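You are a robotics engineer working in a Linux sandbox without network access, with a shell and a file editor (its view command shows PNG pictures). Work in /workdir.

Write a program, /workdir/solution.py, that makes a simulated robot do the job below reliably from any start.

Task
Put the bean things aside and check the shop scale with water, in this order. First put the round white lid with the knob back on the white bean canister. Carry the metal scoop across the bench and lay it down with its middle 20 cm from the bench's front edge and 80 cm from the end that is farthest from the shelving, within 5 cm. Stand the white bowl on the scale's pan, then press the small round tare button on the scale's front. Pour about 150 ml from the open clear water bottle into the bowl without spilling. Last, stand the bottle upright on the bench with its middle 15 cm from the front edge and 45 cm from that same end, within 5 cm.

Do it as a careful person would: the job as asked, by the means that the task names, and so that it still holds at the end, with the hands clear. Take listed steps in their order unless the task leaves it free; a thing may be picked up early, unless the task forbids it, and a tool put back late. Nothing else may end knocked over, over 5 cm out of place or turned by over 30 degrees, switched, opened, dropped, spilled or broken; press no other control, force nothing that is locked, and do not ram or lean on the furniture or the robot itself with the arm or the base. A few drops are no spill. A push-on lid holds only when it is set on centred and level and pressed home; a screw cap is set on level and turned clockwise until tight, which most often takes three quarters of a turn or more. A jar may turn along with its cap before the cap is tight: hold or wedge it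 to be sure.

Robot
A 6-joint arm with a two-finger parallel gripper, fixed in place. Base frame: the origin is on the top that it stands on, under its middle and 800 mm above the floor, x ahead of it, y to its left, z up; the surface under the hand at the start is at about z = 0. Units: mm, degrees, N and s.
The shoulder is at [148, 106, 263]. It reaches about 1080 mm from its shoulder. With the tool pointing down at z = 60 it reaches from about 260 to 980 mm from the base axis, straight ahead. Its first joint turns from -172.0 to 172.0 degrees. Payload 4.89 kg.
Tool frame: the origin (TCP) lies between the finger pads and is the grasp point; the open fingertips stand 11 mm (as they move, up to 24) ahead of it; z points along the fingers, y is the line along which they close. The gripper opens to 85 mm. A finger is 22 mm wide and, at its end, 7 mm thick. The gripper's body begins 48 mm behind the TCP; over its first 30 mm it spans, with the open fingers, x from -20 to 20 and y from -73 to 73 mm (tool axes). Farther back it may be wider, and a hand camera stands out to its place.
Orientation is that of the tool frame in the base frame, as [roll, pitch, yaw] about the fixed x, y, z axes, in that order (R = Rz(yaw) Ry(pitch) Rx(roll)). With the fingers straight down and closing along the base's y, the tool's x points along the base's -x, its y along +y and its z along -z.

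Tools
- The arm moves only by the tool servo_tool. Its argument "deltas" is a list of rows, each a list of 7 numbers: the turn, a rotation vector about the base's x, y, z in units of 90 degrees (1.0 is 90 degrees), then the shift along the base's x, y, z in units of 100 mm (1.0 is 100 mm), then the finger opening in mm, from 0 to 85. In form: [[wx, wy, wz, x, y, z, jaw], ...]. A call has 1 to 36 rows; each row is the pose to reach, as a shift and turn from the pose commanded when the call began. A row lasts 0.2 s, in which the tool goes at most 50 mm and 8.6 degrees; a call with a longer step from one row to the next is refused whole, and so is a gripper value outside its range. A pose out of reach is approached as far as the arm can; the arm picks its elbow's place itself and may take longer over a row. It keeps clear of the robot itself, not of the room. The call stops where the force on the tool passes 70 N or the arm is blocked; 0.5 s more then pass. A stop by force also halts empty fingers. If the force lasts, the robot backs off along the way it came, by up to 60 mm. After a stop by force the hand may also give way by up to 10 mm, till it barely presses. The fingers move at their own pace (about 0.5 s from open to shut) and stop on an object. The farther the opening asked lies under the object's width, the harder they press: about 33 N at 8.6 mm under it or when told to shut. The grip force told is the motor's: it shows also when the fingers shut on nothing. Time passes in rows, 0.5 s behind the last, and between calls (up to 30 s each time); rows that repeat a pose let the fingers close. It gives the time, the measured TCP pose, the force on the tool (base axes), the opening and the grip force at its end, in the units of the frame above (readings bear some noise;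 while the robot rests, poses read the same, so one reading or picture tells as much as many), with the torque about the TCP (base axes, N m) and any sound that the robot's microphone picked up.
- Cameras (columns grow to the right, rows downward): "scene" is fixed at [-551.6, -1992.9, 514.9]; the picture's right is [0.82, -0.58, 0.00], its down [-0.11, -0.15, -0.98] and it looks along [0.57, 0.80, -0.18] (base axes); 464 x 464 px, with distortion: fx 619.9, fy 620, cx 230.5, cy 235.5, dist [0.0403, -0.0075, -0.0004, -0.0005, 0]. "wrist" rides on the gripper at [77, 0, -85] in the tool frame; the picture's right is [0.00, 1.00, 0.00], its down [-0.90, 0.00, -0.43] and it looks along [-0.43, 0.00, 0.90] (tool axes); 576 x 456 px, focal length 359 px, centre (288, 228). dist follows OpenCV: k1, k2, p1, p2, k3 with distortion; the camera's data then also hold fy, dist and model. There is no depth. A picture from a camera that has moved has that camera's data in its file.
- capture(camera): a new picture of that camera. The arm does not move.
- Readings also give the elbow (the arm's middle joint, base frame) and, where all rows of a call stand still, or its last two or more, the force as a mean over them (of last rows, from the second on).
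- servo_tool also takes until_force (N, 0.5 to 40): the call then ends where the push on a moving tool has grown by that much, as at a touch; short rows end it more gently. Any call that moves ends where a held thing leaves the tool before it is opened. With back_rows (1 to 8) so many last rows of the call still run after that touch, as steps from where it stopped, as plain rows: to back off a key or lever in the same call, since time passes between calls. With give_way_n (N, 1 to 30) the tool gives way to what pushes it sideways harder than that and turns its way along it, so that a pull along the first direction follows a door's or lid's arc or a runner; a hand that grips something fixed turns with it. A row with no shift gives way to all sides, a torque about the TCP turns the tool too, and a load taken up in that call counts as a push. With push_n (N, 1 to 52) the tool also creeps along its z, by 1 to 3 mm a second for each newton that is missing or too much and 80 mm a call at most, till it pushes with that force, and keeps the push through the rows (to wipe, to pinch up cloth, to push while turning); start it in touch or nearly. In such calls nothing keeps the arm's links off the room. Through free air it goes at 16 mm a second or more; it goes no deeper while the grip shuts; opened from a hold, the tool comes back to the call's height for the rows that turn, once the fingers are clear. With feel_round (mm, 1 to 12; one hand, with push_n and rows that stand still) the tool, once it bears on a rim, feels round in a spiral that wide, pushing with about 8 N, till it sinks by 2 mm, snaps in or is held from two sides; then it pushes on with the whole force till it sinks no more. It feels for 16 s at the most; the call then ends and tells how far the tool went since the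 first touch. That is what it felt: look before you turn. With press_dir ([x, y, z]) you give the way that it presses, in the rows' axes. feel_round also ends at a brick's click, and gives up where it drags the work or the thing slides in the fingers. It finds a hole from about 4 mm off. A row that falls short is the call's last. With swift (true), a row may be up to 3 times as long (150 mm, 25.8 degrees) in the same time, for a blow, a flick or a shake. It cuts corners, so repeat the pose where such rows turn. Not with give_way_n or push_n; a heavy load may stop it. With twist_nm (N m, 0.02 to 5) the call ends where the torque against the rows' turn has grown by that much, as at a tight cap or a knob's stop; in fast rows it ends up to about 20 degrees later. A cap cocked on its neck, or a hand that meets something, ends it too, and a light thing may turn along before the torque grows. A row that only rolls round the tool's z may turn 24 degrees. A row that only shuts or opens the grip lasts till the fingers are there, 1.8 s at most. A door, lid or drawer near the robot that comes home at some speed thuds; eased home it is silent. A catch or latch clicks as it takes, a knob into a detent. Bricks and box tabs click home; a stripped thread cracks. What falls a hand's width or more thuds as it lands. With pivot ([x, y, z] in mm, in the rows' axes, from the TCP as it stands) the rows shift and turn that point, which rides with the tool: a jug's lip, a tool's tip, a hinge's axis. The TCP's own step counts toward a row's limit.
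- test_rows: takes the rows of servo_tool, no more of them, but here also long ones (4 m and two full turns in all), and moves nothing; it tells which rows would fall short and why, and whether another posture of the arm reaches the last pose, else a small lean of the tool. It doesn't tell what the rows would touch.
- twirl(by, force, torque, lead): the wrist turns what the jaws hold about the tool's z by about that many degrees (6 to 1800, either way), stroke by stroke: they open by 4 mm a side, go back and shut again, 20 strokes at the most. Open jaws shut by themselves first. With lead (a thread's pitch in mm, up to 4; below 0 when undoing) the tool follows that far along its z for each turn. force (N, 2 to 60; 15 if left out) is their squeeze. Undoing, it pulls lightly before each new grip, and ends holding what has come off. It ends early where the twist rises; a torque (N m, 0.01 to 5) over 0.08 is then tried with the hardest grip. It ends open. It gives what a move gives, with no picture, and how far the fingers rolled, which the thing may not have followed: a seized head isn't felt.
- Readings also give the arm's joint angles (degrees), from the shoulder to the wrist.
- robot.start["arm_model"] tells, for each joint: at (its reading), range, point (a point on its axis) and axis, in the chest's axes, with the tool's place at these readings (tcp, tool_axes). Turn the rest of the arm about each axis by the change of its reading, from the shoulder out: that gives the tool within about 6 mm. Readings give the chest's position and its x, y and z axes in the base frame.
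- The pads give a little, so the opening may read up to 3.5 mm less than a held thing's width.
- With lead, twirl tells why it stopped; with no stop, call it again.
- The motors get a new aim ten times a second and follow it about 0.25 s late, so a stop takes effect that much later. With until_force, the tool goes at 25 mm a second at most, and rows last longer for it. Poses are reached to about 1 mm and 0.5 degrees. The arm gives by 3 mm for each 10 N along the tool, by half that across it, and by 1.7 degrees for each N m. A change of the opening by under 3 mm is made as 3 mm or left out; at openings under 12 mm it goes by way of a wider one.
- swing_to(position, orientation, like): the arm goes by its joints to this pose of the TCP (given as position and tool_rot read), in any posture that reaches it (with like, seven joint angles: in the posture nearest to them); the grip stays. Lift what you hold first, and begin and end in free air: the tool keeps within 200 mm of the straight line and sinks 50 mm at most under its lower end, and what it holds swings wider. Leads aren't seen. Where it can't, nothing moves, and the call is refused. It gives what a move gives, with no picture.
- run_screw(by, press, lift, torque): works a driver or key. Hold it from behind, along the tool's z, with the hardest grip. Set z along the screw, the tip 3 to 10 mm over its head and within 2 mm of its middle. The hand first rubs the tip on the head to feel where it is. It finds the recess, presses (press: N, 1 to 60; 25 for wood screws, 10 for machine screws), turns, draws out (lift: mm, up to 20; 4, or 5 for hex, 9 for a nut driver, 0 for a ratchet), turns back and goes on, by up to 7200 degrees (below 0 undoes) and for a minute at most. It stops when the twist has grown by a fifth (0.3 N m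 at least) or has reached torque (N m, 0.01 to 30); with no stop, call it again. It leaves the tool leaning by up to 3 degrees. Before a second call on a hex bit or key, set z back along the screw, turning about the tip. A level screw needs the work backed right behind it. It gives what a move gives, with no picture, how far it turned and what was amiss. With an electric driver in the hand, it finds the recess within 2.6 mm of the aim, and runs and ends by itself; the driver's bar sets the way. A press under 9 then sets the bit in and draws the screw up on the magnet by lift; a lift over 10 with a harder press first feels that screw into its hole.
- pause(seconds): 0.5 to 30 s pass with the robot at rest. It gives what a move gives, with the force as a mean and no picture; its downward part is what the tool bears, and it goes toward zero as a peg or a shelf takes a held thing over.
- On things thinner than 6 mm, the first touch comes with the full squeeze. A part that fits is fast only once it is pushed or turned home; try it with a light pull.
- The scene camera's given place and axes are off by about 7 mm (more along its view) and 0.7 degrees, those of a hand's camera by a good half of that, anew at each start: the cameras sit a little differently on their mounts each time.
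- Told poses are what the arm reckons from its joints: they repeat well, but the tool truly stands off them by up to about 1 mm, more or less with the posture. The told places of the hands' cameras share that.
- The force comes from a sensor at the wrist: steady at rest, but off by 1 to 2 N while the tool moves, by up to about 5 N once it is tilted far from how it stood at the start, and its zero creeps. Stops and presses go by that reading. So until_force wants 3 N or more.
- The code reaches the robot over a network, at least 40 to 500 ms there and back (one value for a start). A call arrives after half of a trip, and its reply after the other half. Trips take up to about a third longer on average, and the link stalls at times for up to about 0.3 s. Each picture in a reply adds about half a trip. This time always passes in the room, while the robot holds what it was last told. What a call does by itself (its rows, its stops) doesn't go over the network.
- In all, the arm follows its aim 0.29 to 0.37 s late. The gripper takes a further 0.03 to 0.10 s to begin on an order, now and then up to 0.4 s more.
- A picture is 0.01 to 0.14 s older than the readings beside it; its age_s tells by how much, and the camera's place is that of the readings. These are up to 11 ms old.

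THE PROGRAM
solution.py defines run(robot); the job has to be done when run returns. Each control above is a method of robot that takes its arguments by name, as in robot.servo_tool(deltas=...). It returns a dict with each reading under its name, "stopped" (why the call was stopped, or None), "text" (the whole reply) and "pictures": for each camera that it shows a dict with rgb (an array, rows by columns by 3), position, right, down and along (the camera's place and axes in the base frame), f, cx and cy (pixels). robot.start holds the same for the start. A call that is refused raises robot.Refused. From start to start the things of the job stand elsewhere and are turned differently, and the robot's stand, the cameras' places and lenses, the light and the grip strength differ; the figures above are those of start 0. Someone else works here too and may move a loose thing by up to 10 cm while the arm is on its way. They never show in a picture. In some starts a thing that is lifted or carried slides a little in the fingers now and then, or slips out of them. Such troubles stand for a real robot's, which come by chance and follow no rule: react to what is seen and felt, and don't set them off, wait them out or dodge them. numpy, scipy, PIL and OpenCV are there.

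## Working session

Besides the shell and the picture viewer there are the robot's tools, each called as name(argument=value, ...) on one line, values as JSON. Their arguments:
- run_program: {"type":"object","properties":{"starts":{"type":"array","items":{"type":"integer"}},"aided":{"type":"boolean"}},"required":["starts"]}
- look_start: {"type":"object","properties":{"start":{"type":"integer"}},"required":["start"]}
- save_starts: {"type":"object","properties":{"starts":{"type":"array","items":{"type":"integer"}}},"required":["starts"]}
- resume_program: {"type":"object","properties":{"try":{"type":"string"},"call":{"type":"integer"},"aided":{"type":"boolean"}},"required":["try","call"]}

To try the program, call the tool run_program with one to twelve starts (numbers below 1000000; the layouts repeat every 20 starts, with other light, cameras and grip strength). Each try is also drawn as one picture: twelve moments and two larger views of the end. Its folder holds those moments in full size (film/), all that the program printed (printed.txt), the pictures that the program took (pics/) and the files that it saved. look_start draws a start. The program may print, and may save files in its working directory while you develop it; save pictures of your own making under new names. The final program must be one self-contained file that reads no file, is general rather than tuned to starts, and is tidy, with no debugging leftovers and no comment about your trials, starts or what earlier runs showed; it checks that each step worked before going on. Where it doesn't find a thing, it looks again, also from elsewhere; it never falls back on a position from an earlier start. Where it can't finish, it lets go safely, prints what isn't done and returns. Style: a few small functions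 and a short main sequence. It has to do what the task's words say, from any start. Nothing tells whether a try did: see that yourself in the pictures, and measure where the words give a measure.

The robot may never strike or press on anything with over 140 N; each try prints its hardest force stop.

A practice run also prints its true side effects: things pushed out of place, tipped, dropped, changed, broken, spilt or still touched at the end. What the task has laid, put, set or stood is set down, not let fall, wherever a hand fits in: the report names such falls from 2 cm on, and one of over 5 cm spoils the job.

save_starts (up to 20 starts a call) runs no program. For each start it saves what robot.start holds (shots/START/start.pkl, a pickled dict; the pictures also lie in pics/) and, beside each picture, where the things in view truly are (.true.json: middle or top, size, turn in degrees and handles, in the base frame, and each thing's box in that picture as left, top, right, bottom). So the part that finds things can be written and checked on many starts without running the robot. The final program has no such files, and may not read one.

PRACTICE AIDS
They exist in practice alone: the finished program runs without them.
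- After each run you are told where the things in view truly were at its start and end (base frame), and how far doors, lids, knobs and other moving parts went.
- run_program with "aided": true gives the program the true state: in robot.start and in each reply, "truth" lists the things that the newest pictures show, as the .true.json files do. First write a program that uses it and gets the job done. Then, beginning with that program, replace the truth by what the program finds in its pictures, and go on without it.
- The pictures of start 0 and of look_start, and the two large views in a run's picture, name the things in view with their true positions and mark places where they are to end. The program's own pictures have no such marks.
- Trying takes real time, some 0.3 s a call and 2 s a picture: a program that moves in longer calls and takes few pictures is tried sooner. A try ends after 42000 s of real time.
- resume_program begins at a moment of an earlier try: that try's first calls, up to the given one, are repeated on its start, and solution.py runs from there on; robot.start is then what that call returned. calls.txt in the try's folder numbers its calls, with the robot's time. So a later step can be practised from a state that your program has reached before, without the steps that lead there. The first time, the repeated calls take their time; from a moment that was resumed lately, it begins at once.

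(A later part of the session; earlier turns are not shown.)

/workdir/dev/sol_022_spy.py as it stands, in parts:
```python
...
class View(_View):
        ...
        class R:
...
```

```bash
cd /workdir && sed -n 520,1010p solution.py
```

```text
        return None

    def border(heading, votes):
        """The level along a heading that has the most votes behind it."""
        levels = np.arange(-2000, 2001, 2)
        total = np.cumsum(np.histogram(points @ toward(heading), levels, weights=votes)[0])
        return total.max(), heading, levels[1 + total.argmax()]
    _, rough, _ = max(border(heading, floor - wood) for heading in np.arange(0, 181, 2))
    _, across, front = max(border(heading, floor - wood) for heading in rough + np.arange(-2, 2.1, .2))
    bare = abs(points @ toward(across) - front - 180) < 160
    _, along, end = border(across - 90, (wood - .4) * bare)
    return end * toward(along) + front * toward(across), along


# The display's signs as 8 rows of 6 levels of light.
GLYPHS = {
    '0': '168860 595595 881187 870088 870088 881187 595595 068860',
    '1': '158810 789920 428920 018920 018920 018920 348943 899998',
    '2': '168862 696697 441287 001695 027961 278410 797555 788898',
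    '3': '278872 795597 231297 016883 015795 330189 895598 278872',
    '4': '002882 016992 048792 286692 682693 998998 566795 001682',
    '5': '688884 795441 785520 799984 453497 441288 796795 268851',
    '6': '069982 595595 883330 998993 993397 880088 596596 178871',
    '7': '888887 555598 001693 004961 018821 049600 069300 078200',
    '8': '278872 795597 792297 388883 597795 981189 895598 278872',
    '9': '178871 695695 880088 793399 399899 033388 595595 289960',
    'g': '278767 793398 870078 880078 795598 167578 473287 178872',
}


def signs_shown(view, display, level):
    """The signs on the display that are lit to that level, from left to right, each as a coarse bitmap."""
    x, z = np.meshgrid(np.arange(-62, 62, .5), np.arange(19, -29, -.5))
    light = cv2.remap(view.rgb.sum(axis=2), view.pixels(display + np.dstack([x, 0 * x, z])), None, cv2.INTER_LINEAR)
    _, _, boxes, _ = cv2.connectedComponentsWithStats(np.uint8(light > level * np.percentile(light, 99.5)))
    boxes = [box for box in sorted(boxes[1:].tolist()) if box[4] > 60]
    if any(width > height for _, _, width, height, _ in boxes):
        return []
    return [cv2.resize(light[top:top + height, left:left + width], (6, 8), interpolation=cv2.INTER_AREA).ravel()
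            for left, top, width, height, _ in boxes]


def likeness(bitmap, sign):
    return np.corrcoef(bitmap, [int(level) for level in GLYPHS[sign].replace(' ', '')])[0, 1]


def read_display(view, display):
    """The grams that the scale shows, or None."""
    for level in (.62, .7, .54, .78):
        bitmaps = signs_shown(view, display, level)
        digits = [max('0123456789', key=lambda digit: likeness(bitmap, digit)) for bitmap in bitmaps[:-1]]
        if digits and min(map(likeness, bitmaps, digits + ['g'])) > .8:
            return int(''.join(digits))
    return None


# ---------------------------------------------------------------- knowing where things are

def solids(things, *but):
    """What the arm has to keep clear of."""
    return [(spot[:2] + offset, spot[3], halves, radius, spot[2] + top)
            for name, spot in things.items() if name not in but for offset, halves, radius, top in OUTLINES[name]]


def outside_of(balls, others):
    """The solids but those that the balls reach into: such a one bears the thing or is no longer there."""
    balls = np.array(balls)
    return [solid for solid in others if gaps(balls[:, None, :3], balls[:, 3:], [solid]) > -OVERLAP]


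def visit(arm, things, vantage):
    ahead, y, z, heading, lean = vantage
    arm.go([(more / 5, 85, [pose_at((arm.hub[0] + ahead + more, y), z, heading, lean)])
            for more in (0, 40, 80, 120)], solids(things))


def mistaken(things, name, spot):
    """With its knob hidden, the lid looks like the bowl."""
    return name == 'bowl' and 'lid' in things and apart(spot, things['lid']) < 100


def survey(arm, things, *needed):
    """Look over the bench; from further places while a needed thing, or one in the arm's way, is missing."""
    wanted, seen = {'bottle', *needed, *(set(OUTLINES) - set(things))}, {}
    for count, vantage in enumerate(VANTAGES):
        if count >= 2 and wanted <= set(seen):
            break
        visit(arm, things, vantage)
        view = View(arm)
        for name in OUTLINES:
            spot, score = find(view, name, None if name in wanted else things[name])
            if score > seen.get(name, 0) and not mistaken(things, name, spot):
                things[name], seen[name] = spot, score
    for name in set(needed) - set(seen):
        raise Trouble(f'the {name} cannot be seen')


def inspect(arm, things, name):
    """Look straight at a thing from above and return its spot."""
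    for higher in (0, 40, 80):
        if name not in things:
            survey(arm, things, name)
        spot = things[name]
        top, heading = spot[2] + OUTLINES[name][-1][-1], arm.facing(spot)
        z = max(TRAVEL, top + 160) + higher
        back = {lean: toward(heading) * (z - top) * np.tan(np.radians(lean)) for lean in (0, -12, -24, 15, 30, 40)}
        options = [(abs(lean) / 2, 85, [pose_at(spot[:3] - back[lean], z, heading, lean)]) for lean in back]
        arm.go(options, solids(things))
        found, score = find(View(arm), name, spot)
        if not score:
            survey(arm, things, name)
            continue
        things[name] = found
        if apart(found, spot) < 30:
            return found
    raise Trouble(f'the {name} is not where it seemed to be')


def check_place(arm, name, spot):
    """How far a thing lies off its spot, seen from nearer. A spot that was found twice is not doubted."""
    found, score = refine(View(arm), name, spot)
    if score < LOOKS[name][2] / 2 and apart(spot, arm.doubted) > 8:
        arm.doubted = spot
        raise Trouble(f'the {name} seems to have moved')
    return (found - spot)[:3] * (score > .8)


# ---------------------------------------------------------------- taking and setting down

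def grasp(arm, things, name, grasps):
    """Grip a thing and lift it just clear. Returns where it stood and the pose that the hand came from."""
    spot = inspect(arm, things, name)
    bulk = [(*spot[:3] + turn(UP, spot[3]) @ ball[:3], ball[3]) for ball in BULKS[name]]
    above, near, hold = arm.go(grasps(arm, spot), outside_of(bulk, solids(things, name)), bulk)
    for pose in (near, hold):
        offset = check_place(arm, name, spot)
        if arm.move(shifted(pose, offset), until_force=7):
            raise Trouble(f'the hand touched something on its way to the {name}')
    check_place(arm, name, spot)
    arm.grip(GRIPS[name][0])
    firm_up(arm)
    check_hold(arm, name)
    arm.load, arm.taken_at = in_tool(bulk, hold), arm.pose
    arm.move(shifted(arm.pose, 15 * UP), pace=.2)
    check_hold(arm, name)
    return spot + np.r_[offset, 0], above


def take(arm, things, name, grasps):
    """Grip a thing and lift it to travel. Returns where it stood and the pose it was gripped in."""
    spot, above = grasp(arm, things, name, grasps)
    arm.move(above, arm.over(above), pace=.6)
    check_hold(arm, name)
    return spot, arm.taken_at


def firm_up(arm):
    """Close a little further if the squeeze is too light, and stays so."""
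    if arm.jaw and max(arm.reply['gripper_force'], arm.robot.pause(seconds=1)['gripper_force']) < LIGHT_GRIP:
        arm.grip(arm.jaw - 3)


def check_hold(arm, name):
    _, least, most = GRIPS[name]
    if not least < arm.reply['opening'] < most or arm.reply['gripper_force'] < 3:
        raise Trouble(f'the {name} is not in the fingers')


def lower(arm, pose):
    """Lower the load until it is felt to rest (True then), or to just under the pose in which it should."""
    return arm.move(shifted(pose, -4 * UP), pace=.2, until_force=4)


def let_go(arm):
    """Open the fingers and draw the hand away."""
    arm.grip(arm.open_jaw)
    arm.load = []
    if arm.pose[2] < TRAVEL:
        away = shifted(arm.pose, -45 * axes_of(arm.pose)[:, 2] * (arm.pose[4] > 45) + 15 * UP)
        arm.move(away, shifted(away, 45 * UP), arm.over(shifted(away, 45 * UP)), pace=.7)


def placings(arm, spot, hold, goal, leeway=0):
    """Ways to set down at a goal the thing that was gripped at a spot, turned as it suits."""
    for heading in arm.facing(goal) + hold[5] + np.arange(-150, 151, 15):
        for nudge in np.unique(leeway * NUDGES, axis=0):
            place = goal + np.r_[nudge, 0] + turn(UP, heading - hold[3]) @ (hold[:3] - spot[:3])
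            cost = abs(heading - hold[5] - arm.facing(goal)) / 20 + np.hypot(*nudge) / 2
            yield cost, arm.open_jaw, [np.r_[place + rise * UP, heading, hold[4:]] for rise in (FEEL_FROM, 0)]


def carry(arm, things, name, spot, hold, goal, leeway=0):
    """Set the held thing down at a goal and check that it is there."""
    others = solids(things, name, 'scale' if goal[2] > 0 else None)
    _, pose = arm.go(placings(arm, spot, hold, goal, leeway), others)
    if not lower(arm, pose) and goal[2] > 0:
        raise Trouble(f'nothing was felt under the {name}')
    let_go(arm)
    things[name] = np.r_[goal, spot[3] + pose[3] - hold[3]]
    if apart(inspect(arm, things, name), goal) > 35 or things[name][2] != goal[2]:
        raise Trouble(f'the {name} is not at its place')


# ---------------------------------------------------------------- the lid, the scoop and the bowl

def lid_grasps(arm, spot):
    for swing in range(-90, 91, 15):
        for lean, short, cost in ((0, 15, 0), (-12, 15, 6), (-24, 17, 30)):
            hold = pose_at(spot, spot[2] + KNOB_HEIGHT, arm.facing(spot) + swing, lean)
            hold[:3] -= short * axes_of(hold)[:, 2]
            yield cost + abs(swing) / 20, 50, [shifted(hold, 70 * UP), shifted(hold, 30 * UP), hold]


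def aim_lid(arm, things, spot, hold):
    """Bring the held lid to where one picture shows it and the canister. Returns the pose that seats it."""
    goal = np.r_[things['canister'][:2], LID_SEAT]
    options = [(cost, jaw, [np.r_[goal + 14 * UP - axes_of(pose) @ (55, 0, 240), pose[3:]], over, pose])
               for cost, jaw, (over, pose) in placings(arm, spot, hold, goal)]
    look, _, pose = arm.go(options, solids(things, 'lid', 'canister'))
    view = View(arm)
    lid, _ = refine(view, 'lid', np.r_[goal + look[:3] - pose[:3], 0], rises=(-6, -3, 0, 3))
    view.hide(view.pixels(lid[:3] + ring(70, 15, 24)[:, :3]))
    canister, score = find(view, 'canister', things['canister'])
    if not score:
        raise Trouble('the canister is no longer where it was')
    things['canister'] = canister
    return np.r_[look[:2] + canister[:2] - lid[:2], pose[2:]]


def press_lid(arm, pose):
    """Set the lid on and press it, gently while it still rides on the rim. True if it snapped home."""
    arm.sounds = ''
    arm.move(shifted(pose, 30 * UP), pace=.6)
    lower(arm, pose)
    for _ in range(20):
        place, _ = arm.measured()
        if 'snap' in arm.sounds or arm.reply['force'][2] > (16 if place[2] > pose[2] + 8 else 45):
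            break
        arm.move(np.r_[place - 2.5 * UP, pose[3:]])
    return 'snap' in arm.sounds


def close_canister(arm, things):
    if 'snap' not in arm.sounds:
        survey(arm, things, 'lid')
        if 'canister' not in things or not things['lid'][2]:
            inspect(arm, things, 'canister')
        pose = aim_lid(arm, things, *take(arm, things, 'lid', lid_grasps))
        for nudge in 3.5 * NUDGES:
            if press_lid(arm, shifted(pose, np.r_[nudge, 0])):
                break
            arm.move(shifted(arm.pose, 25 * UP), pace=.5)
        else:
            raise Trouble('the lid does not go home')
        let_go(arm)
        things['lid'] = np.r_[things['canister'][:2], LID_SEAT, 0]
    if inspect(arm, things, 'lid')[2] != LID_SEAT:
        arm.sounds = ''
        raise Trouble('the lid is not on the canister')


def scoop_grasps(arm, spot, holds=BALANCED_HOLDS):
    """Across the scoop, with the fingers closing on a line that is about level."""
    facing = arm.facing(spot)
    for along, jaw, cost in holds:
        for line in facing + wrap(spot[3] - facing + np.array([0, 180])):
            headings = (line, facing - 20, facing, facing + 20)
            for heading, lean in [(line, 0)] + [(heading, lean) for heading in headings for lean in range(10, 51, 10)]:
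                hold = pose_at(spot[:3] + along * toward(spot[3]), 29, heading, lean)
                hold[5] = heading - line + wrap(bearing(-toward(line) @ axes_of(hold)) - heading + line)
                _, across, back = -axes_of(hold).T
                if jaw * abs(across[2]) < 16:
                    yield (cost + lean / 3 + jaw * abs(across[2]) / 2 + abs(line - facing) / 30, jaw,
                           [shifted(hold, 90 * back), shifted(hold, 40 * back), hold])


def shift_scoop(arm, things):
    """Set the scoop a little nearer or freer, by any part in reach. It is kept low, as it may swivel."""
    grasp(arm, things, 'scoop', partial(scoop_grasps, holds=END_HOLDS))
    others = solids(things, 'scoop') + arm.fixtures()

    def merit(shift):
        poses, place = between([arm.pose, shifted(arm.pose, shift)], 2), things['scoop'][:3] + shift
        free = [*room(poses, arm.hub, others, 85), *gaps(*riding(poses, arm.load), others), place[1] - 50]
        return min(*free, ENOUGH_ROOM) - apart(place, SCOOP_GOAL) / 10
    shift = max((length * toward(angle) for length in (60, 110) for angle in range(0, 360, 20)), key=merit)
    arm.move(shifted(arm.pose, shift), pace=.3)
    lower(arm, shifted(arm.taken_at, shift))
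    let_go(arm)
    things['scoop'][:3] += shift


def move_scoop(arm, things):
    survey(arm, things, 'scoop')
    try:
        spot, hold = take(arm, things, 'scoop', scoop_grasps)
    except NoRoom:
        shift_scoop(arm, things)
        spot, hold = take(arm, things, 'scoop', scoop_grasps)
    carry(arm, things, 'scoop', spot, hold, SCOOP_GOAL, leeway=20)


def bowl_grasps(arm, spot):
    """By the rim, with the fingers along the wall."""
    for heading in arm.facing(spot) + np.arange(-180, 181, 15):
        for roll in (-90, 90):
            hold = pose_at(spot[:3] - 73 * toward(heading), spot[2] + 68, heading, 18, roll)
            back = -axes_of(hold)[:, 2]
            yield (abs(heading - arm.facing(spot)) / 30 + abs(heading - roll - arm.facing(spot)) / 30, 40,
                   [shifted(hold, 40 * back + 50 * UP), shifted(hold, 40 * back), shifted(hold, 4 * back)])


def place_bowl(arm, things):
    survey(arm, things, 'bowl')
    pan = inspect(arm, things, 'scale')[:3] + PAN
    spot, hold = take(arm, things, 'bowl', bowl_grasps)
    carry(arm, things, 'bowl', spot, hold, pan)


# ---------------------------------------------------------------- the scale and the water

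def read_scale(arm, things, lean=BOTTLE_LEAN):
    """Go to where the hand's camera sees the display beside whatever is held, and read it."""
    display = things['scale'][:3] + DISPLAY
    for distance, aside in ((330, 27), (290, 27), (370, 30)):
        options = []
        for sight in (65, 55, 45):
            pose = pose_at(display, 0, sight - aside, lean)
            camera = display - distance * toward(sight)
            options.append((abs(sight - 65) / 3, 85, [np.r_[camera - axes_of(pose) @ CAMERA, pose[3:]]]))
        arm.go(options, solids(things, 'bottle' if arm.load else None))
        grams = read_display(View(arm), display)
        if grams is not None:
            return grams
    raise Trouble('the display cannot be read')


def presses(arm, button):
    """Ways to push the button in with the edge of the shut fingertips."""
    for heading in arm.facing(button) + np.arange(-10, 41, 10):
        for lean in (30, 40, 50):
            pose = pose_at(button, 0, heading, lean)
            along = axes_of(pose)[:, 2]
            pose[5] = wrap(2 * bearing(np.cross(along, PANEL) @ axes_of(pose))) / 2
            pose[:3] = button - 24 * along + 7 * unit(PANEL - PANEL @ along * along)
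            yield (60 * (1 + PANEL @ along), 0,
                   [shifted(pose, 60 * PANEL - 40 * along), shifted(pose, 15 * PANEL), shifted(pose, -10 * PANEL)])


def tare(arm, things):
    button = inspect(arm, things, 'scale')[:3] + BUTTON
    start, near, pressed = arm.go(presses(arm, button), solids(things, 'scale'))
    arm.move(near)
    arm.sounds = ''
    for force in (5, 8, 15):
        if 'click' not in arm.sounds:
            arm.move(pressed, pace=.15, until_force=force)
    arm.move(near, start)
    if read_scale(arm, things) != 0:
        raise Trouble('the scale does not show zero')


def bottle_grasps(arm, spot):
    """From the side, round the label."""
    for swing in range(-135, 136, 15):
        for lean, short in ((BOTTLE_LEAN, 6), (55, 10)):
            heading = arm.facing(spot) + swing
            hold = pose_at(spot[:3] - short * toward(heading), 98, heading, lean)
            near = shifted(hold, -45 * toward(heading))
            yield abs(swing) / 20 + BOTTLE_LEAN - lean, 85, [shifted(near, 195 * UP), near, hold]


def check_slide(arm, spot, hold):
    """The foot of the held bottle is clear; if the label's green shows in its place, it has slid down."""
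    foot = np.array([[spot[:3] - 32 * toward(hold[3] + angle) + z * UP for angle in range(-15, 16, 5)]
                     for z in range(47)])
    _, pink, _ = View(arm).sample(arm.pose[:3] + (foot - hold[:3]) @ axes_of(hold) @ axes_of(arm.pose).T)
    if np.all(pink < -.12, axis=1).any():
        raise Trouble('the bottle has slid in the fingers')


def pouring(bowl, spot, hold, direction, askew):
    """The tool's pose as a function of the bottle's tilt, with the lip kept over the bowl."""
    upright = axes_of(pose_at(bowl, 0, direction - askew, hold[4]))
    lip = 12 * toward(direction) + turn(UP, direction - askew - hold[3]) @ (spot[:3] + 212 * UP - hold[:3])

    def at(tilt):
        back = np.interp(tilt, (0, 50), (130, 20))
        rise = np.interp(tilt, (0, 50, 60, 75, 85, 95), (245, 163, 145, 122, 108, 100))
        tip = turn(toward(direction + 90), tilt)
        return pose_of(bowl[:3] + rise * UP - back * toward(direction) - tip @ lip, tip @ upright)
    return at


def pour_once(arm, things, spot, hold, tilt):
    """Tip the bottle slowly to a tilt, let it run out to that level, and tip it back."""
    ways = {(direction, askew): pouring(things['bowl'], spot, hold, direction, askew)
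            for direction in (95, 85, 75, 65) for askew in (70, 60, 80)}
    options = [(abs(direction - 95) / 3 + abs(askew - 70) / 3, 64, [at(t) for t in (40, 60, 78, 95)])
               for (direction, askew), at in ways.items()]
    route = arm.go(options, solids(things, 'bottle', 'bowl'))
    at = next(at for at, (_, _, option) in zip(ways.values(), options) if option is route)
    check_slide(arm, spot, hold)
    firm_up(arm)
    tilts = np.r_[np.linspace(40, tilt - 12, 12)[1:], np.linspace(tilt - 12, tilt, 16)[1:]]
    try:
        arm.follow([at(t) for t in tilts])
        arm.robot.pause(seconds=8)
    finally:
        reached = min(tilts, key=lambda t: abs(at(t) - arm.pose).sum())
        arm.follow([at(t) for t in np.linspace(reached, 40, 13)[1:]])
    check_hold(arm, 'bottle')


def pour(arm, things):
    """Pour in portions, each sized by what the scale shows, and stand the bottle down."""
    survey(arm, things, 'bottle')
    if inspect(arm, things, 'bowl')[2] != PAN[2]:
        raise Trouble('the bowl is not on the pan')
    grams = read_scale(arm, things)
    spot, hold = take(arm, things, 'bottle', bottle_grasps)
    tilt = FIRST_TILT + min(grams, WANTED - FIRST_YIELD) / FLOW
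    while grams < WANTED - CLOSE_ENOUGH:
        if tilt > 100:
            raise Trouble('no more water comes')
        pour_once(arm, things, spot, hold, tilt)
        grams = read_scale(arm, things, hold[4])
        tilt += min(WANTED - grams, 100) / FLOW
    carry(arm, things, 'bottle', spot, hold, BOTTLE_GOAL, leeway=20)
    print(f'The scale shows {grams} g.')


# ---------------------------------------------------------------- the job

def look_out(arm, heading):
    """Rise and look down along a heading, from as near to the robot as its elbow allows."""
    for out in min(apart(arm.pose, arm.hub), 420) + np.array([0, 30, 60, 90]):
        place = arm.hub + out * toward(heading)
        route = [pose_at(place, max(arm.pose[2], TRAVEL), *arm.pose[3:]), pose_at(place, 560, heading, -8)]
        if arm.reaches(between([arm.pose, *route], 18)):
            return arm.move(*route)
    raise NoRoom


def find_bench(arm, things):
    """Pan until the bench's front edge shows, then look along it for the far corner."""
    for heading in arm.facing(arm.pose) + np.array([0, -30, -60, 30]):
        if arm.origin.any():
            break
        look_out(arm, heading)
        arm.set_frame(*fit_bench(View(arm)) or (np.zeros(3), 0))
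    if not arm.origin.any():
        raise Trouble('the front edge cannot be seen')
    for ahead, y in ((660, 240), (700, 180), (740, 120)):
        visit(arm, things, (ahead, y, 480, 0, -8))
        fit = fit_bench(View(arm))
        if fit:
            return arm.set_frame(*fit)
    raise Trouble('the far corner cannot be seen')


def recover(arm):
    """Put back what is still held, open the hand and raise it."""
    try:
        if arm.load and arm.grip(arm.jaw) > arm.jaw + 1:
            arm.go([(0, 0, [shifted(arm.taken_at, FEEL_FROM * UP)])], [])
            lower(arm, arm.taken_at)
        let_go(arm)
    except (Trouble, arm.robot.Refused) as trouble:
        print(f'While clearing the hand: {trouble}.')


STEPS = [(find_bench, 'finding the bench'), (close_canister, 'putting the lid on the canister'),
         (move_scoop, 'carrying the scoop across'), (place_bowl, 'standing the bowl on the scale'),
         (tare, 'taring the scale'), (pour, 'pouring the water and standing the bottle down')]


def run(robot):
    arm, things = Arm(robot), {}
    for number, (step, title) in enumerate(STEPS):
        for whim in (0, 0, 3, 6, 9, 12, 15, 18):
            arm.whim = whim
            try:
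                step(arm, things)
                break
            except (Trouble, robot.Refused) as trouble:
                print(f'While {title}: {trouble}.')
                recover(arm)
        else:
            print('Not done:', '; '.join(title for _, title in STEPS[number:]))
            return
```

```bash
cd /workdir && python - <<'E'
import ast,re
src=open('solution.py').read()
t=ast.parse(src)
names=set()
for n in ast.walk(t):
    if isinstance(n,(ast.FunctionDef,ast.ClassDef)): names.add(n.name)
for n in t.body:
    if isinstance(n,ast.Assign):
        for x in ast.walk(n.targets[0]):
            if isinstance(x,ast.Name): names.add(x.id)
for k in sorted(names):
    if len(re.findall(r'\b'+k+r'\b',src))<2: print('unused',k)
E
cp solution.py dev/final_v2.py
```

```text
unused __str__
```

run_program(starts=[61832,27493,95114,40375,12656,83997,56018,74259,31762,68946,20580,47209])

```text
start 61832: the program ran to its end; ended at 372 s after 195 calls; force stops 0; side effects: none; picture: runs/042_start61832/film.png
truly, at the start (base frame, mm): bean canister middle [501.0, -225.0, 60.0], turned -163.0 degrees; flour scoop middle [366.0, -724.0, 21.0], turned 147.0 degrees; packing bench top top [302.0, -221.0, 0.0], turned -45.0 degrees; cereal bowl middle [629.0, -375.0, 34.0], turned -45.0 degrees; shop scale pan top [894.0, -491.0, 105.0], turned -45.0 degrees; shop scale tare button middle [821.0, -650.0, 64.0], slid to -0.0 (shut 0.0, open 2.0); water bottle middle [395.0, -433.0, 107.0], turned 74.0 degrees; rubber stamp middle [474.0, -502.0, 39.0], turned -45.0 degrees; ink pad middle [573.0, -587.0, 8.0], turned -45.0 degrees
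truly, at the end (base frame, mm): bean canister middle [501.0, -225.0, 60.0], turned -163.0 degrees; flour scoop middle [165.0, -371.0, 21.0], turned 104.0 degrees; packing bench top top [302.0, -221.0, 0.0], turned -45.0 degrees; cereal bowl middle [880.0, -488.0, 139.0], turned -56.0 degrees; shop scale pan top [894.0, -491.0, 105.0], turned -45.0 degrees; shop scale tare button middle [821.0, -650.0, 64.0], slid to -0.0 (shut 0.0, open 2.0); water bottle middle [373.0, -664.0, 107.0], turned -19.0 degrees; rubber stamp middle [474.0, -502.0, 39.0], turned -45.0 degrees; ink pad middle [573.0, -587.0, 8.0], turned -45.0 degrees
truly, parts that move: shop scale tare button slides from 0 (shut) to 2 (open) mm: -0 at the start, -0 to 1.3 on the way, -0 at the end; price checker switch turns from -7 (shut) to 7 (open) degrees: -7 at the start, -7 to -7 on the way, -7 at the end; left packing bench drawer slides from 0 (shut) to 620 (open) mm: 0 at the start, 0 to 0 on the way, 0 at the end; right packing bench drawer slides from 0 (shut) to 620 (open) mm: 0 at the start, 0 to 0 on the way, 0 at the end; top steel chest drawer slides from 0 (shut) to 455 (open) mm: 0 at the start, 0 to 0 on the way, 0 at the end
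While carrying the scoop across: stopped in row 6: the held thing left the tool; the commanded pose is now the measured one.
The scale shows 150 g.

start 27493: the program ran to its end; ended at 437 s after 240 calls; force stops 1, the hardest at 70 N; side effects: none; picture: runs/042_start27493/film.png
truly, at the start (base frame, mm): bean canister middle [484.0, -136.0, 60.0], turned 97.0 degrees; flour scoop middle [573.0, -861.0, 21.0], turned -92.0 degrees; packing bench top top [302.0, -150.0, 0.0], turned -45.0 degrees; cereal bowl middle [632.0, -327.0, 34.0], turned -44.0 degrees; shop scale pan top [894.0, -421.0, 105.0], turned -45.0 degrees; shop scale tare button middle [821.0, -579.0, 64.0], slid to -0.0 (shut 0.0, open 2.0); water bottle middle [269.0, -619.0, 107.0], turned -29.0 degrees; rubber stamp middle [474.0, -431.0, 39.0], turned -45.0 degrees; price checker switch middle [630.0, -39.0, 284.0], turned to -7.0 degrees (shut -7.0, open 7.0); ink pad middle [573.0, -516.0, 8.0], turned -45.0 degrees
truly, at the end (base frame, mm): bean canister middle [484.0, -136.0, 60.0], turned 97.0 degrees; flour scoop middle [155.0, -301.0, 21.0], turned 154.0 degrees; packing bench top top [302.0, -150.0, 0.0], turned -45.0 degrees; cereal bowl middle [882.0, -418.0, 139.0], turned 7.0 degrees; shop scale tare button middle [821.0, -579.0, 64.0], slid to -0.0 (shut 0.0, open 2.0); water bottle middle [369.0, -580.0, 107.0], turned -18.0 degrees; rubber stamp middle [474.0, -431.0, 39.0], turned -45.0 degrees; ink pad middle [573.0, -516.0, 8.0], turned -45.0 degrees
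truly, parts that move: shop scale tare button slides from 0 (shut) to 2 (open) mm: -0 at the start, -0 to 1.9 on the way, -0 at the end; price checker switch turns from -7 (shut) to 7 (open) degrees: -7 at the start, -7 to -7 on the way, -7 at the end; left packing bench drawer slides from 0 (shut) to 620 (open) mm: 0 at the start, 0 to 0 on the way, 0 at the end; right packing bench drawer slides from 0 (shut) to 620 (open) mm: 0 at the start, 0 to 0 on the way, 0 at the end
While putting the lid on the canister: stopped in row 3: the held thing left the tool; the commanded pose is now the measured one.
While clearing the hand: stopped in row 2: the held thing left the tool; the commanded pose is now the measured one.
While putting the lid on the canister: the hand touched something on its way to the lid.
While carrying the scoop across: the scoop seems to have moved.
The scale shows 150 g.

start 95114: the program ran to its end; ended at 384 s after 195 calls; force stops 0; side effects: none; picture: runs/042_start95114/film.png
truly, at the start (base frame, mm): bean canister middle [406.0, -215.0, 60.0], turned -45.0 degrees; flour scoop middle [405.0, -677.0, 21.0], turned -9.0 degrees; packing bench top top [302.0, -221.0, 0.0], turned -45.0 degrees; cereal bowl middle [542.0, -347.0, 34.0], turned 98.0 degrees; shop scale pan top [895.0, -491.0, 105.0], turned -45.0 degrees; shop scale tare button middle [822.0, -649.0, 64.0], slid to -0.0 (shut 0.0, open 2.0); water bottle middle [354.0, -483.0, 107.0], turned -56.0 degrees
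truly, at the end (base frame, mm): bean canister middle [406.0, -215.0, 60.0], turned -45.0 degrees; flour scoop middle [146.0, -374.0, 21.0], turned -76.0 degrees; cereal bowl middle [880.0, -487.0, 139.0], turned -152.0 degrees; shop scale tare button middle [822.0, -649.0, 64.0], slid to -0.0 (shut 0.0, open 2.0); water bottle middle [373.0, -664.0, 107.0], turned -139.0 degrees; rubber stamp middle [474.0, -502.0, 39.0], turned -45.0 degrees; ink pad middle [573.0, -587.0, 8.0], turned -45.0 degrees
truly, parts that move: shop scale tare button slides from 0 (shut) to 2 (open) mm: -0 at the start, -0 to 0.9 on the way, -0 at the end; price checker switch turns from -7 (shut) to 7 (open) degrees: -7 at the start, -7 to -7 on the way, -7 at the end; left packing bench drawer slides from 0 (shut) to 620 (open) mm: 0 at the start, 0 to 0 on the way, 0 at the end; right packing bench drawer slides from 0 (shut) to 620 (open) mm: 0 at the start, 0 to 0 on the way, 0 at the end; top steel chest drawer slides from 0 (shut) to 455 (open) mm: 0 at the start, 0 to 0 on the way, 0 at the end
While carrying the scoop across: the scoop seems to have moved.
The scale shows 145 g.

start 40375: the program ran to its end; ended at 370 s after 173 calls; force stops 0; side effects: none; picture: runs/042_start40375/film.png
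truly, at the start (base frame, mm): bean canister middle [406.0, -215.0, 60.0], turned -45.0 degrees; flour scoop middle [462.0, -901.0, 21.0], turned 137.0 degrees; packing bench top top [302.0, -221.0, 0.0], turned -45.0 degrees; cereal bowl middle [539.0, -331.0, 34.0], turned -34.0 degrees; shop scale pan top [895.0, -491.0, 105.0], turned -45.0 degrees; shop scale tare button middle [822.0, -649.0, 64.0], slid to -0.0 (shut 0.0, open 2.0); water bottle middle [188.0, -631.0, 107.0], turned -73.0 degrees; price checker switch middle [630.0, -109.0, 284.0], turned to -7.0 degrees (shut -7.0, open 7.0); lid middle [334.0, -108.0, 22.0], turned -45.0 degrees
truly, at the end (base frame, mm): bean canister middle [406.0, -215.0, 60.0], turned -45.0 degrees; flour scoop middle [143.0, -373.0, 21.0], turned 57.0 degrees; packing bench top top [302.0, -221.0, 0.0], turned -45.0 degrees; cereal bowl middle [876.0, -487.0, 139.0], turned -72.0 degrees; shop scale tare button middle [822.0, -649.0, 64.0], slid to -0.0 (shut 0.0, open 2.0); water bottle middle [362.0, -653.0, 107.0], turned -47.0 degrees; rubber stamp middle [474.0, -502.0, 39.0], turned -45.0 degrees; ink pad middle [573.0, -587.0, 8.0], turned -45.0 degrees
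truly, parts that move: shop scale tare button slides from 0 (shut) to 2 (open) mm: -0 at the start, -0 to 1.6 on the way, -0 at the end; price checker switch turns from -7 (shut) to 7 (open) degrees: -7 at the start, -7 to -7 on the way, -7 at the end; left packing bench drawer slides from 0 (shut) to 620 (open) mm: 0 at the start, 0 to 0 on the way, 0 at the end; right packing bench drawer slides from 0 (shut) to 620 (open) mm: 0 at the start, 0 to 0 on the way, 0 at the end; top steel chest drawer slides from 0 (shut) to 455 (open) mm: 0 at the start, 0 to 0 on the way, 0 at the end
The scale shows 160 g.

start 12656: the program ran to its end; ended at 365 s after 164 calls; force stops 0; side effects: none; picture: runs/042_start12656/film.png
truly, at the start (base frame, mm): bean canister middle [441.0, -298.0, 60.0], turned -177.0 degrees; flour scoop middle [342.0, -773.0, 21.0], turned -68.0 degrees; packing bench top top [267.0, -256.0, 0.0], turned -45.0 degrees; cereal bowl middle [594.0, -410.0, 34.0], turned -45.0 degrees; shop scale pan top [859.0, -526.0, 105.0], turned -45.0 degrees; shop scale tare button middle [786.0, -685.0, 64.0], slid to -0.0 (shut 0.0, open 2.0); water bottle middle [281.0, -474.0, 107.0], turned 133.0 degrees; price checker switch middle [595.0, -144.0, 284.0], turned to -7.0 degrees (shut -7.0, open 7.0); lid middle [299.0, -143.0, 22.0], turned -45.0 degrees; plastic bag middle [432.0, 7.0, 12.0], its own corners [[510.0, -166.0, 20.0], [614.0, -46.0, 24.0], [315.0, 189.0, 11.0], [232.0, 103.0, 18.0]], 68% lying open; lid middle [142.0, -212.0, 7.0], turned -45.0 degrees
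truly, at the end (base frame, mm): bean canister middle [440.0, -298.0, 60.0], turned -177.0 degrees; flour scoop middle [122.0, -407.0, 21.0], turned -81.0 degrees; packing bench top top [267.0, -256.0, 0.0], turned -45.0 degrees; cereal bowl middle [843.0, -526.0, 139.0], turned -55.0 degrees; shop scale tare button middle [786.0, -685.0, 64.0], slid to -0.0 (shut 0.0, open 2.0); water bottle middle [333.0, -695.0, 107.0], turned 27.0 degrees; rubber stamp middle [439.0, -537.0, 39.0], turned -45.0 degrees; ink pad middle [537.0, -622.0, 8.0], turned -45.0 degrees
truly, parts that move: shop scale tare button slides from 0 (shut) to 2 (open) mm: -0 at the start, -0 to 1 on the way, -0 at the end; price checker switch turns from -7 (shut) to 7 (open) degrees: -7 at the start, -7 to -7 on the way, -7 at the end; right packing bench drawer slides from 0 (shut) to 620 (open) mm: 0 at the start, 0 to 0 on the way, 0 at the end; top steel chest drawer slides from 0 (shut) to 455 (open) mm: 0 at the start, 0 to 0 on the way, 0 at the end
The scale shows 145 g.

start 83997: the program ran to its end; ended at 339 s after 172 calls; force stops 0; side effects: none; picture: runs/042_start83997/film.png
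truly, at the start (base frame, mm): bean canister middle [478.0, -198.0, 60.0], turned 38.0 degrees; flour scoop middle [482.0, -830.0, 21.0], turned 174.0 degrees; packing bench top top [302.0, -221.0, 0.0], turned -45.0 degrees; cereal bowl middle [629.0, -375.0, 34.0], turned -45.0 degrees; shop scale pan top [894.0, -491.0, 105.0], turned -45.0 degrees; shop scale tare button middle [821.0, -650.0, 64.0], slid to -0.0 (shut 0.0, open 2.0); water bottle middle [344.0, -500.0, 107.0], turned 125.0 degrees; lid middle [177.0, -177.0, 7.0], turned -45.0 degrees; rubber stamp middle [474.0, -502.0, 39.0], turned -45.0 degrees; lid middle [334.0, -108.0, 22.0], turned -45.0 degrees
truly, at the end (base frame, mm): bean canister middle [478.0, -198.0, 60.0], turned 38.0 degrees; flour scoop middle [154.0, -374.0, 21.0], turned 119.0 degrees; packing bench top top [302.0, -221.0, 0.0], turned -45.0 degrees; cereal bowl middle [879.0, -489.0, 139.0], turned -56.0 degrees; shop scale tare button middle [821.0, -650.0, 64.0], slid to -0.0 (shut 0.0, open 2.0); water bottle middle [368.0, -654.0, 107.0], turned 45.0 degrees; rubber stamp middle [474.0, -502.0, 39.0], turned -45.0 degrees; ink pad middle [573.0, -587.0, 8.0], turned -45.0 degrees
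truly, parts that move: shop scale tare button slides from 0 (shut) to 2 (open) mm: -0 at the start, -0 to 1.5 on the way, -0 at the end; price checker switch turns from -7 (shut) to 7 (open) degrees: -7 at the start, -7 to -7 on the way, -7 at the end; left packing bench drawer slides from 0 (shut) to 620 (open) mm: 0 at the start, 0 to 0 on the way, 0 at the end; right packing bench drawer slides from 0 (shut) to 620 (open) mm: 0 at the start, 0 to 0 on the way, 0 at the end; top steel chest drawer slides from 0 (shut) to 455 (open) mm: 0 at the start, 0 to 0 on the way, 0 at the end
The scale shows 140 g.

start 56018: the program ran to its end; ended at 317 s after 177 calls; force stops 0; side effects: none; picture: runs/042_start56018/film.png
truly, at the start (base frame, mm): bean canister middle [396.0, -249.0, 60.0], turned -46.0 degrees; flour scoop middle [467.0, -858.0, 21.0], turned 110.0 degrees; packing bench top top [302.0, -221.0, 0.0], turned -45.0 degrees; cereal bowl middle [563.0, -349.0, 34.0], turned -33.0 degrees; shop scale pan top [895.0, -491.0, 105.0], turned -45.0 degrees; shop scale tare button middle [822.0, -649.0, 64.0], slid to -0.0 (shut 0.0, open 2.0); water bottle middle [260.0, -580.0, 107.0], turned 90.0 degrees; price checker switch middle [630.0, -109.0, 284.0], turned to -7.0 degrees (shut -7.0, open 7.0); plastic bag middle [468.0, 43.0, 12.0], its own corners [[545.0, -131.0, 20.0], [650.0, -10.0, 24.0], [351.0, 225.0, 11.0], [267.0, 138.0, 18.0]], 68% lying open; lid middle [334.0, -108.0, 22.0], turned -45.0 degrees
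truly, at the end (base frame, mm): bean canister middle [396.0, -248.0, 60.0], turned -46.0 degrees; flour scoop middle [155.0, -368.0, 21.0], turned 135.0 degrees; packing bench top top [302.0, -221.0, 0.0], turned -45.0 degrees; cereal bowl middle [880.0, -486.0, 139.0], turned 29.0 degrees; shop scale tare button middle [822.0, -649.0, 64.0], slid to -0.0 (shut 0.0, open 2.0); water bottle middle [367.0, -645.0, 107.0], turned -9.0 degrees; rubber stamp middle [474.0, -502.0, 39.0], turned -45.0 degrees; ink pad middle [573.0, -587.0, 8.0], turned -45.0 degrees
truly, parts that move: shop scale tare button slides from 0 (shut) to 2 (open) mm: -0 at the start, -0 to 1.2 on the way, -0 at the end; price checker switch turns from -7 (shut) to 7 (open) degrees: -7 at the start, -7 to -7 on the way, -7 at the end; left packing bench drawer slides from 0 (shut) to 620 (open) mm: 0 at the start, 0 to 0 on the way, 0 at the end; right packing bench drawer slides from 0 (shut) to 620 (open) mm: 0 at the start, 0 to 0 on the way, 0 at the end; top steel chest drawer slides from 0 (shut) to 455 (open) mm: 0 at the start, 0 to 0 on the way, 0 at the end
The scale shows 150 g.

start 74259: the program ran to its end; ended at 331 s after 175 calls; force stops 0; side effects: none; picture: runs/042_start74259/film.png
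truly, at the start (base frame, mm): bean canister middle [453.0, -236.0, 60.0], turned 126.0 degrees; flour scoop middle [376.0, -699.0, 21.0], turned -98.0 degrees; packing bench top top [302.0, -221.0, 0.0], turned -45.0 degrees; cereal bowl middle [579.0, -354.0, 34.0], turned 124.0 degrees; shop scale pan top [895.0, -491.0, 105.0], turned -45.0 degrees; shop scale tare button middle [822.0, -649.0, 64.0], slid to -0.0 (shut 0.0, open 2.0); water bottle middle [251.0, -603.0, 107.0], turned 61.0 degrees
truly, at the end (base frame, mm): bean canister middle [453.0, -236.0, 60.0], turned 126.0 degrees; flour scoop middle [158.0, -367.0, 21.0], turned -75.0 degrees; packing bench top top [302.0, -221.0, 0.0], turned -45.0 degrees; cereal bowl middle [881.0, -490.0, 139.0], turned 67.0 degrees; shop scale tare button middle [822.0, -649.0, 64.0], slid to -0.0 (shut 0.0, open 2.0); water bottle middle [370.0, -653.0, 107.0], turned 100.0 degrees; rubber stamp middle [474.0, -502.0, 39.0], turned -45.0 degrees; ink pad middle [573.0, -587.0, 8.0], turned -45.0 degrees
truly, parts that move: shop scale tare button slides from 0 (shut) to 2 (open) mm: -0 at the start, -0 to 1.5 on the way, -0 at the end; price checker switch turns from -7 (shut) to 7 (open) degrees: -7 at the start, -7 to -7 on the way, -7 at the end; left packing bench drawer slides from 0 (shut) to 620 (open) mm: 0 at the start, 0 to 0 on the way, 0 at the end; right packing bench drawer slides from 0 (shut) to 620 (open) mm: 0 at the start, 0 to 0 on the way, 0 at the end; top steel chest drawer slides from 0 (shut) to 455 (open) mm: 0 at the start, 0 to 0 on the way, 0 at the end
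The scale shows 165 g.

start 31762: the program ran to its end; ended at 312 s after 164 calls; force stops 0; side effects: none; picture: runs/042_start31762/film.png
truly, at the start (base frame, mm): bean canister middle [471.0, -287.0, 60.0], turned 22.0 degrees; flour scoop middle [384.0, -726.0, 21.0], turned 87.0 degrees; packing bench top top [302.0, -221.0, 0.0], turned -45.0 degrees; cereal bowl middle [629.0, -375.0, 34.0], turned -45.0 degrees; shop scale pan top [895.0, -491.0, 105.0], turned -45.0 degrees; water bottle middle [260.0, -583.0, 107.0], turned -82.0 degrees
truly, at the end (base frame, mm): bean canister middle [471.0, -287.0, 60.0], turned 22.0 degrees; flour scoop middle [155.0, -369.0, 21.0], turned 105.0 degrees; packing bench top top [302.0, -221.0, 0.0], turned -45.0 degrees; cereal bowl middle [879.0, -489.0, 139.0], turned -87.0 degrees; water bottle middle [368.0, -652.0, 107.0], turned -46.0 degrees; rubber stamp middle [474.0, -502.0, 39.0], turned -45.0 degrees; ink pad middle [573.0, -587.0, 8.0], turned -45.0 degrees
truly, parts that move: shop scale tare button slides from 0 (shut) to 2 (open) mm: -0 at the start, -0 to 0.9 on the way, -0 at the end; price checker switch turns from -7 (shut) to 7 (open) degrees: -7 at the start, -7 to -7 on the way, -7 at the end; left packing bench drawer slides from 0 (shut) to 620 (open) mm: 0 at the start, 0 to 0 on the way, 0 at the end; right packing bench drawer slides from 0 (shut) to 620 (open) mm: 0 at the start, 0 to 0 on the way, 0 at the end; top steel chest drawer slides from 0 (shut) to 455 (open) mm: 0 at the start, 0 to 0 on the way, 0 at the end
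The scale shows 155 g.

start 68946: the program ran to its end; ended at 364 s after 188 calls; force stops 0; side effects: none; picture: runs/042_start68946/film.png
truly, at the start (base frame, mm): bean canister middle [436.0, -288.0, 60.0], turned 97.0 degrees; flour scoop middle [517.0, -881.0, 21.0], turned -108.0 degrees; packing bench top top [267.0, -256.0, 0.0], turned -45.0 degrees; cereal bowl middle [594.0, -410.0, 34.0], turned -45.0 degrees; shop scale pan top [859.0, -526.0, 105.0], turned -45.0 degrees; shop scale tare button middle [786.0, -685.0, 64.0], slid to -0.0 (shut 0.0, open 2.0); water bottle middle [199.0, -582.0, 107.0], turned 93.0 degrees
truly, at the end (base frame, mm): bean canister middle [436.0, -288.0, 60.0], turned 97.0 degrees; flour scoop middle [110.0, -401.0, 21.0], turned -143.0 degrees; cereal bowl middle [840.0, -521.0, 139.0], turned -54.0 degrees; shop scale pan top [859.0, -526.0, 105.0], turned -45.0 degrees; shop scale tare button middle [786.0, -685.0, 64.0], slid to -0.0 (shut 0.0, open 2.0); water bottle middle [328.0, -682.0, 107.0], turned 129.0 degrees; rubber stamp middle [439.0, -537.0, 39.0], turned -45.0 degrees; ink pad middle [537.0, -622.0, 8.0], turned -45.0 degrees
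truly, parts that move: shop scale tare button slides from 0 (shut) to 2 (open) mm: -0 at the start, -0 to 1.5 on the way, -0 at the end; price checker switch turns from -7 (shut) to 7 (open) degrees: -7 at the start, -7 to -7 on the way, -7 at the end; left packing bench drawer slides from 0 (shut) to 620 (open) mm: 0 at the start, 0 to 0 on the way, 0 at the end; right packing bench drawer slides from 0 (shut) to 620 (open) mm: 0 at the start, 0 to 0 on the way, 0 at the end; top steel chest drawer slides from 0 (shut) to 455 (open) mm: 0 at the start, 0 to 0 on the way, 0 at the end
While carrying the scoop across: the scoop seems to have moved.
The scale shows 155 g.

start 20580: the program ran to its end; ended at 412 s after 226 calls; force stops 0; side effects: none; picture: runs/042_start20580/film.png
truly, at the start (base frame, mm): bean canister middle [410.0, -274.0, 60.0], turned -51.0 degrees; flour scoop middle [389.0, -814.0, 21.0], turned 100.0 degrees; packing bench top top [267.0, -256.0, 0.0], turned -45.0 degrees; cereal bowl middle [533.0, -399.0, 34.0], turned 41.0 degrees; shop scale pan top [859.0, -526.0, 105.0], turned -45.0 degrees; shop scale tare button middle [786.0, -685.0, 64.0], slid to -0.0 (shut 0.0, open 2.0); water bottle middle [270.0, -608.0, 107.0], turned 47.0 degrees; rubber stamp middle [439.0, -537.0, 39.0], turned -45.0 degrees
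truly, at the end (base frame, mm): bean canister middle [410.0, -274.0, 60.0], turned -51.0 degrees; flour scoop middle [124.0, -398.0, 21.0], turned 56.0 degrees; packing bench top top [267.0, -256.0, 0.0], turned -45.0 degrees; cereal bowl middle [847.0, -522.0, 139.0], turned 32.0 degrees; shop scale pan top [859.0, -526.0, 105.0], turned -45.0 degrees; shop scale tare button middle [786.0, -685.0, 64.0], slid to -0.0 (shut 0.0, open 2.0); water bottle middle [329.0, -679.0, 107.0], turned 48.0 degrees; rubber stamp middle [439.0, -537.0, 39.0], turned -45.0 degrees; ink pad middle [537.0, -622.0, 8.0], turned -45.0 degrees
truly, parts that move: shop scale tare button slides from 0 (shut) to 2 (open) mm: -0 at the start, -0 to 1.5 on the way, -0 at the end; price checker switch turns from -7 (shut) to 7 (open) degrees: -7 at the start, -7 to -7 on the way, -7 at the end; left packing bench drawer slides from 0 (shut) to 620 (open) mm: 0 at the start, 0 to 0 on the way, 0 at the end; right packing bench drawer slides from 0 (shut) to 620 (open) mm: 0 at the start, 0 to 0 on the way, 0 at the end; top steel chest drawer slides from 0 (shut) to 455 (open) mm: 0 at the start, 0 to 0 on the way, 0 at the end
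While carrying the scoop across: the scoop seems to have moved.
While carrying the scoop across: the scoop seems to have moved.
While carrying the scoop across: stopped in row 8: the held thing left the tool; the commanded pose is now the measured one.
The scale shows 155 g.

start 47209: the program ran to its end; ended at 343 s after 182 calls; force stops 0; side effects: none; picture: runs/042_start47209/film.png
truly, at the start (base frame, mm): bean canister middle [449.0, -220.0, 60.0], turned 136.0 degrees; flour scoop middle [519.0, -874.0, 21.0], turned -91.0 degrees; packing bench top top [267.0, -256.0, 0.0], turned -45.0 degrees; cereal bowl middle [535.0, -387.0, 34.0], turned -70.0 degrees; shop scale pan top [859.0, -526.0, 105.0], turned -45.0 degrees; shop scale tare button middle [786.0, -685.0, 64.0], slid to -0.0 (shut 0.0, open 2.0); water bottle middle [245.0, -731.0, 107.0], turned -64.0 degrees
truly, at the end (base frame, mm): bean canister middle [449.0, -220.0, 60.0], turned 136.0 degrees; flour scoop middle [126.0, -403.0, 21.0], turned -95.0 degrees; packing bench top top [267.0, -256.0, 0.0], turned -45.0 degrees; cereal bowl middle [846.0, -526.0, 139.0], turned -79.0 degrees; shop scale tare button middle [786.0, -685.0, 64.0], slid to -0.0 (shut 0.0, open 2.0); water bottle middle [335.0, -690.0, 107.0], turned -55.0 degrees; rubber stamp middle [439.0, -537.0, 39.0], turned -45.0 degrees; ink pad middle [537.0, -622.0, 8.0], turned -45.0 degrees
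truly, parts that move: shop scale tare button slides from 0 (shut) to 2 (open) mm: -0 at the start, -0 to 1 on the way, -0 at the end; price checker switch turns from -7 (shut) to 7 (open) degrees: -7 at the start, -7 to -7 on the way, -7 at the end; left packing bench drawer slides from 0 (shut) to 620 (open) mm: 0 at the start, 0 to 0 on the way, 0 at the end; right packing bench drawer slides from 0 (shut) to 620 (open) mm: 0 at the start, 0 to 0 on the way, 0 at the end; top steel chest drawer slides from 0 (shut) to 455 (open) mm: 0 at the start, 0 to 0 on the way, 0 at the end
While carrying the scoop across: the scoop seems to have moved.
The scale shows 150 g.
```

```bash
cd /workdir && python - <<'E'
import numpy as np
D={61832:((302,-221),(165,-371),(373,-664),(880,-488),(894,-491)),
27493:((302,-150),(155,-301),(369,-580),(882,-418),(894,-421)),
95114:((302,-221),(146,-374),(373,-664),(880,-487),(895,-491)),
40375:((302,-221),(143,-373),(362,-653),(876,-487),(895,-491)),
12656:((267,-256),(122,-407),(333,-695),(843,-526),(859,-526)),
83997:((302,-221),(154,-374),(368,-654),(879,-489),(894,-491)),
56018:((302,-221),(155,-368),(367,-645),(880,-486),(895,-491)),
74259:((302,-221),(158,-367),(370,-653),(881,-490),(895,-491)),
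31762:((302,-221),(155,-369),(368,-652),(879,-489),(895,-491)),
68946:((267,-256),(110,-401),(328,-682),(840,-521),(859,-526)),
20580:((267,-256),(124,-398),(329,-679),(847,-522),(859,-526)),
47209:((267,-256),(126,-403),(335,-690),(846,-526),(859,-526))}
a=np.radians(-45);R=np.array([[np.cos(a),-np.sin(a)],[np.sin(a),np.cos(a)]])
for k,(c,s,b,bo,p) in D.items():
    c=np.array(c)
    print(k,'scoop off %.0f'%np.linalg.norm(s-(c+R@(0,-205))),'bottle off %.0f'%np.linalg.norm(b-(c+R@(350,-255))),'bowl off %.0f'%np.linalg.norm(np.subtract(bo,p)))
E
ls runs/042_start27493 runs/042_start27493/film; sed -n 1,75p runs/042_start27493/calls.txt
```

```text
61832 scoop off 9 bottle off 16 bowl off 14
27493 scoop off 6 bottle off 2 bowl off 12
95114 scoop off 14 bottle off 16 bowl off 16
40375 scoop off 16 bottle off 8 bowl off 19
12656 scoop off 6 bottle off 11 bowl off 16
83997 scoop off 9 bottle off 5 bowl off 15
56018 scoop off 3 bottle off 4 bowl off 16
74259 scoop off 1 bottle off 4 bowl off 14
31762 scoop off 4 bottle off 3 bowl off 16
68946 scoop off 12 bottle off 6 bowl off 20
20580 scoop off 4 bottle off 7 bowl off 13
47209 scoop off 4 bottle off 6 bowl off 13
runs/042_start27493:
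calls.txt
film
film.png
pics
printed.txt
solution.py

runs/042_start27493/film:
00_0s.png
01_26s.png
02_44s.png
03_71s.png
04_95s.png
05_125s.png
06_153s.png
07_193s.png
08_245s.png
09_306s.png
10_361s.png
11_437s.png
1 0.1 s test_rows
2 3.8 s servo_tool
3 3.9 s capture
4 4.4 s test_rows
5 7.2 s servo_tool
6 7.3 s capture
7 7.7 s test_rows
8 10.9 s servo_tool
9 11.0 s capture
10 12.9 s test_rows
11 16.1 s servo_tool
12 16.2 s capture
13 18.1 s test_rows
14 20.7 s servo_tool
15 20.8 s capture
16 23.0 s test_rows
17 26.0 s servo_tool
18 26.1 s capture
19 28.1 s test_rows
20 31.8 s servo_tool
21 31.9 s capture
22 32.1 s test_rows
23 34.1 s servo_tool
24 34.3 s capture
25 34.6 s test_rows
26 37.4 s servo_tool
27 37.5 s capture
28 40.0 s servo_tool
29 40.1 s capture
30 42.2 s servo_tool
31 42.3 s capture
32 44.2 s servo_tool
33 45.7 s servo_tool
34 46.5 s servo_tool
35 46.6 s test_rows
36 53.2 s servo_tool
37 53.3 s capture
38 54.1 s test_rows
39 58.0 s servo_tool
40 58.2 s capture
41 59.0 s test_rows
42 63.8 s servo_tool
43 63.9 s capture
44 64.1 s test_rows
45 66.7 s servo_tool
46 66.8 s capture
47 67.1 s test_rows
48 70.7 s servo_tool
49 70.8 s capture
50 73.3 s servo_tool
51 73.4 s capture
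52 75.3 s servo_tool
53 76.5 s servo_tool
54 77.7 s servo_tool
55 81.3 s servo_tool
56 81.4 s test_rows
57 84.3 s servo_tool
58 84.5 s capture
59 85.4 s test_rows
60 88.6 s servo_tool
61 88.7 s capture
62 89.5 s test_rows
63 93.0 s servo_tool
64 93.1 s capture
65 93.3 s test_rows
66 95.3 s servo_tool
67 95.4 s capture
68 95.8 s test_rows
69 99.8 s servo_tool
70 99.9 s capture
71 102.3 s servo_tool
72 102.4 s capture
73 104.5 s servo_tool
74 104.6 s capture
75 105.8 s servo_tool
```

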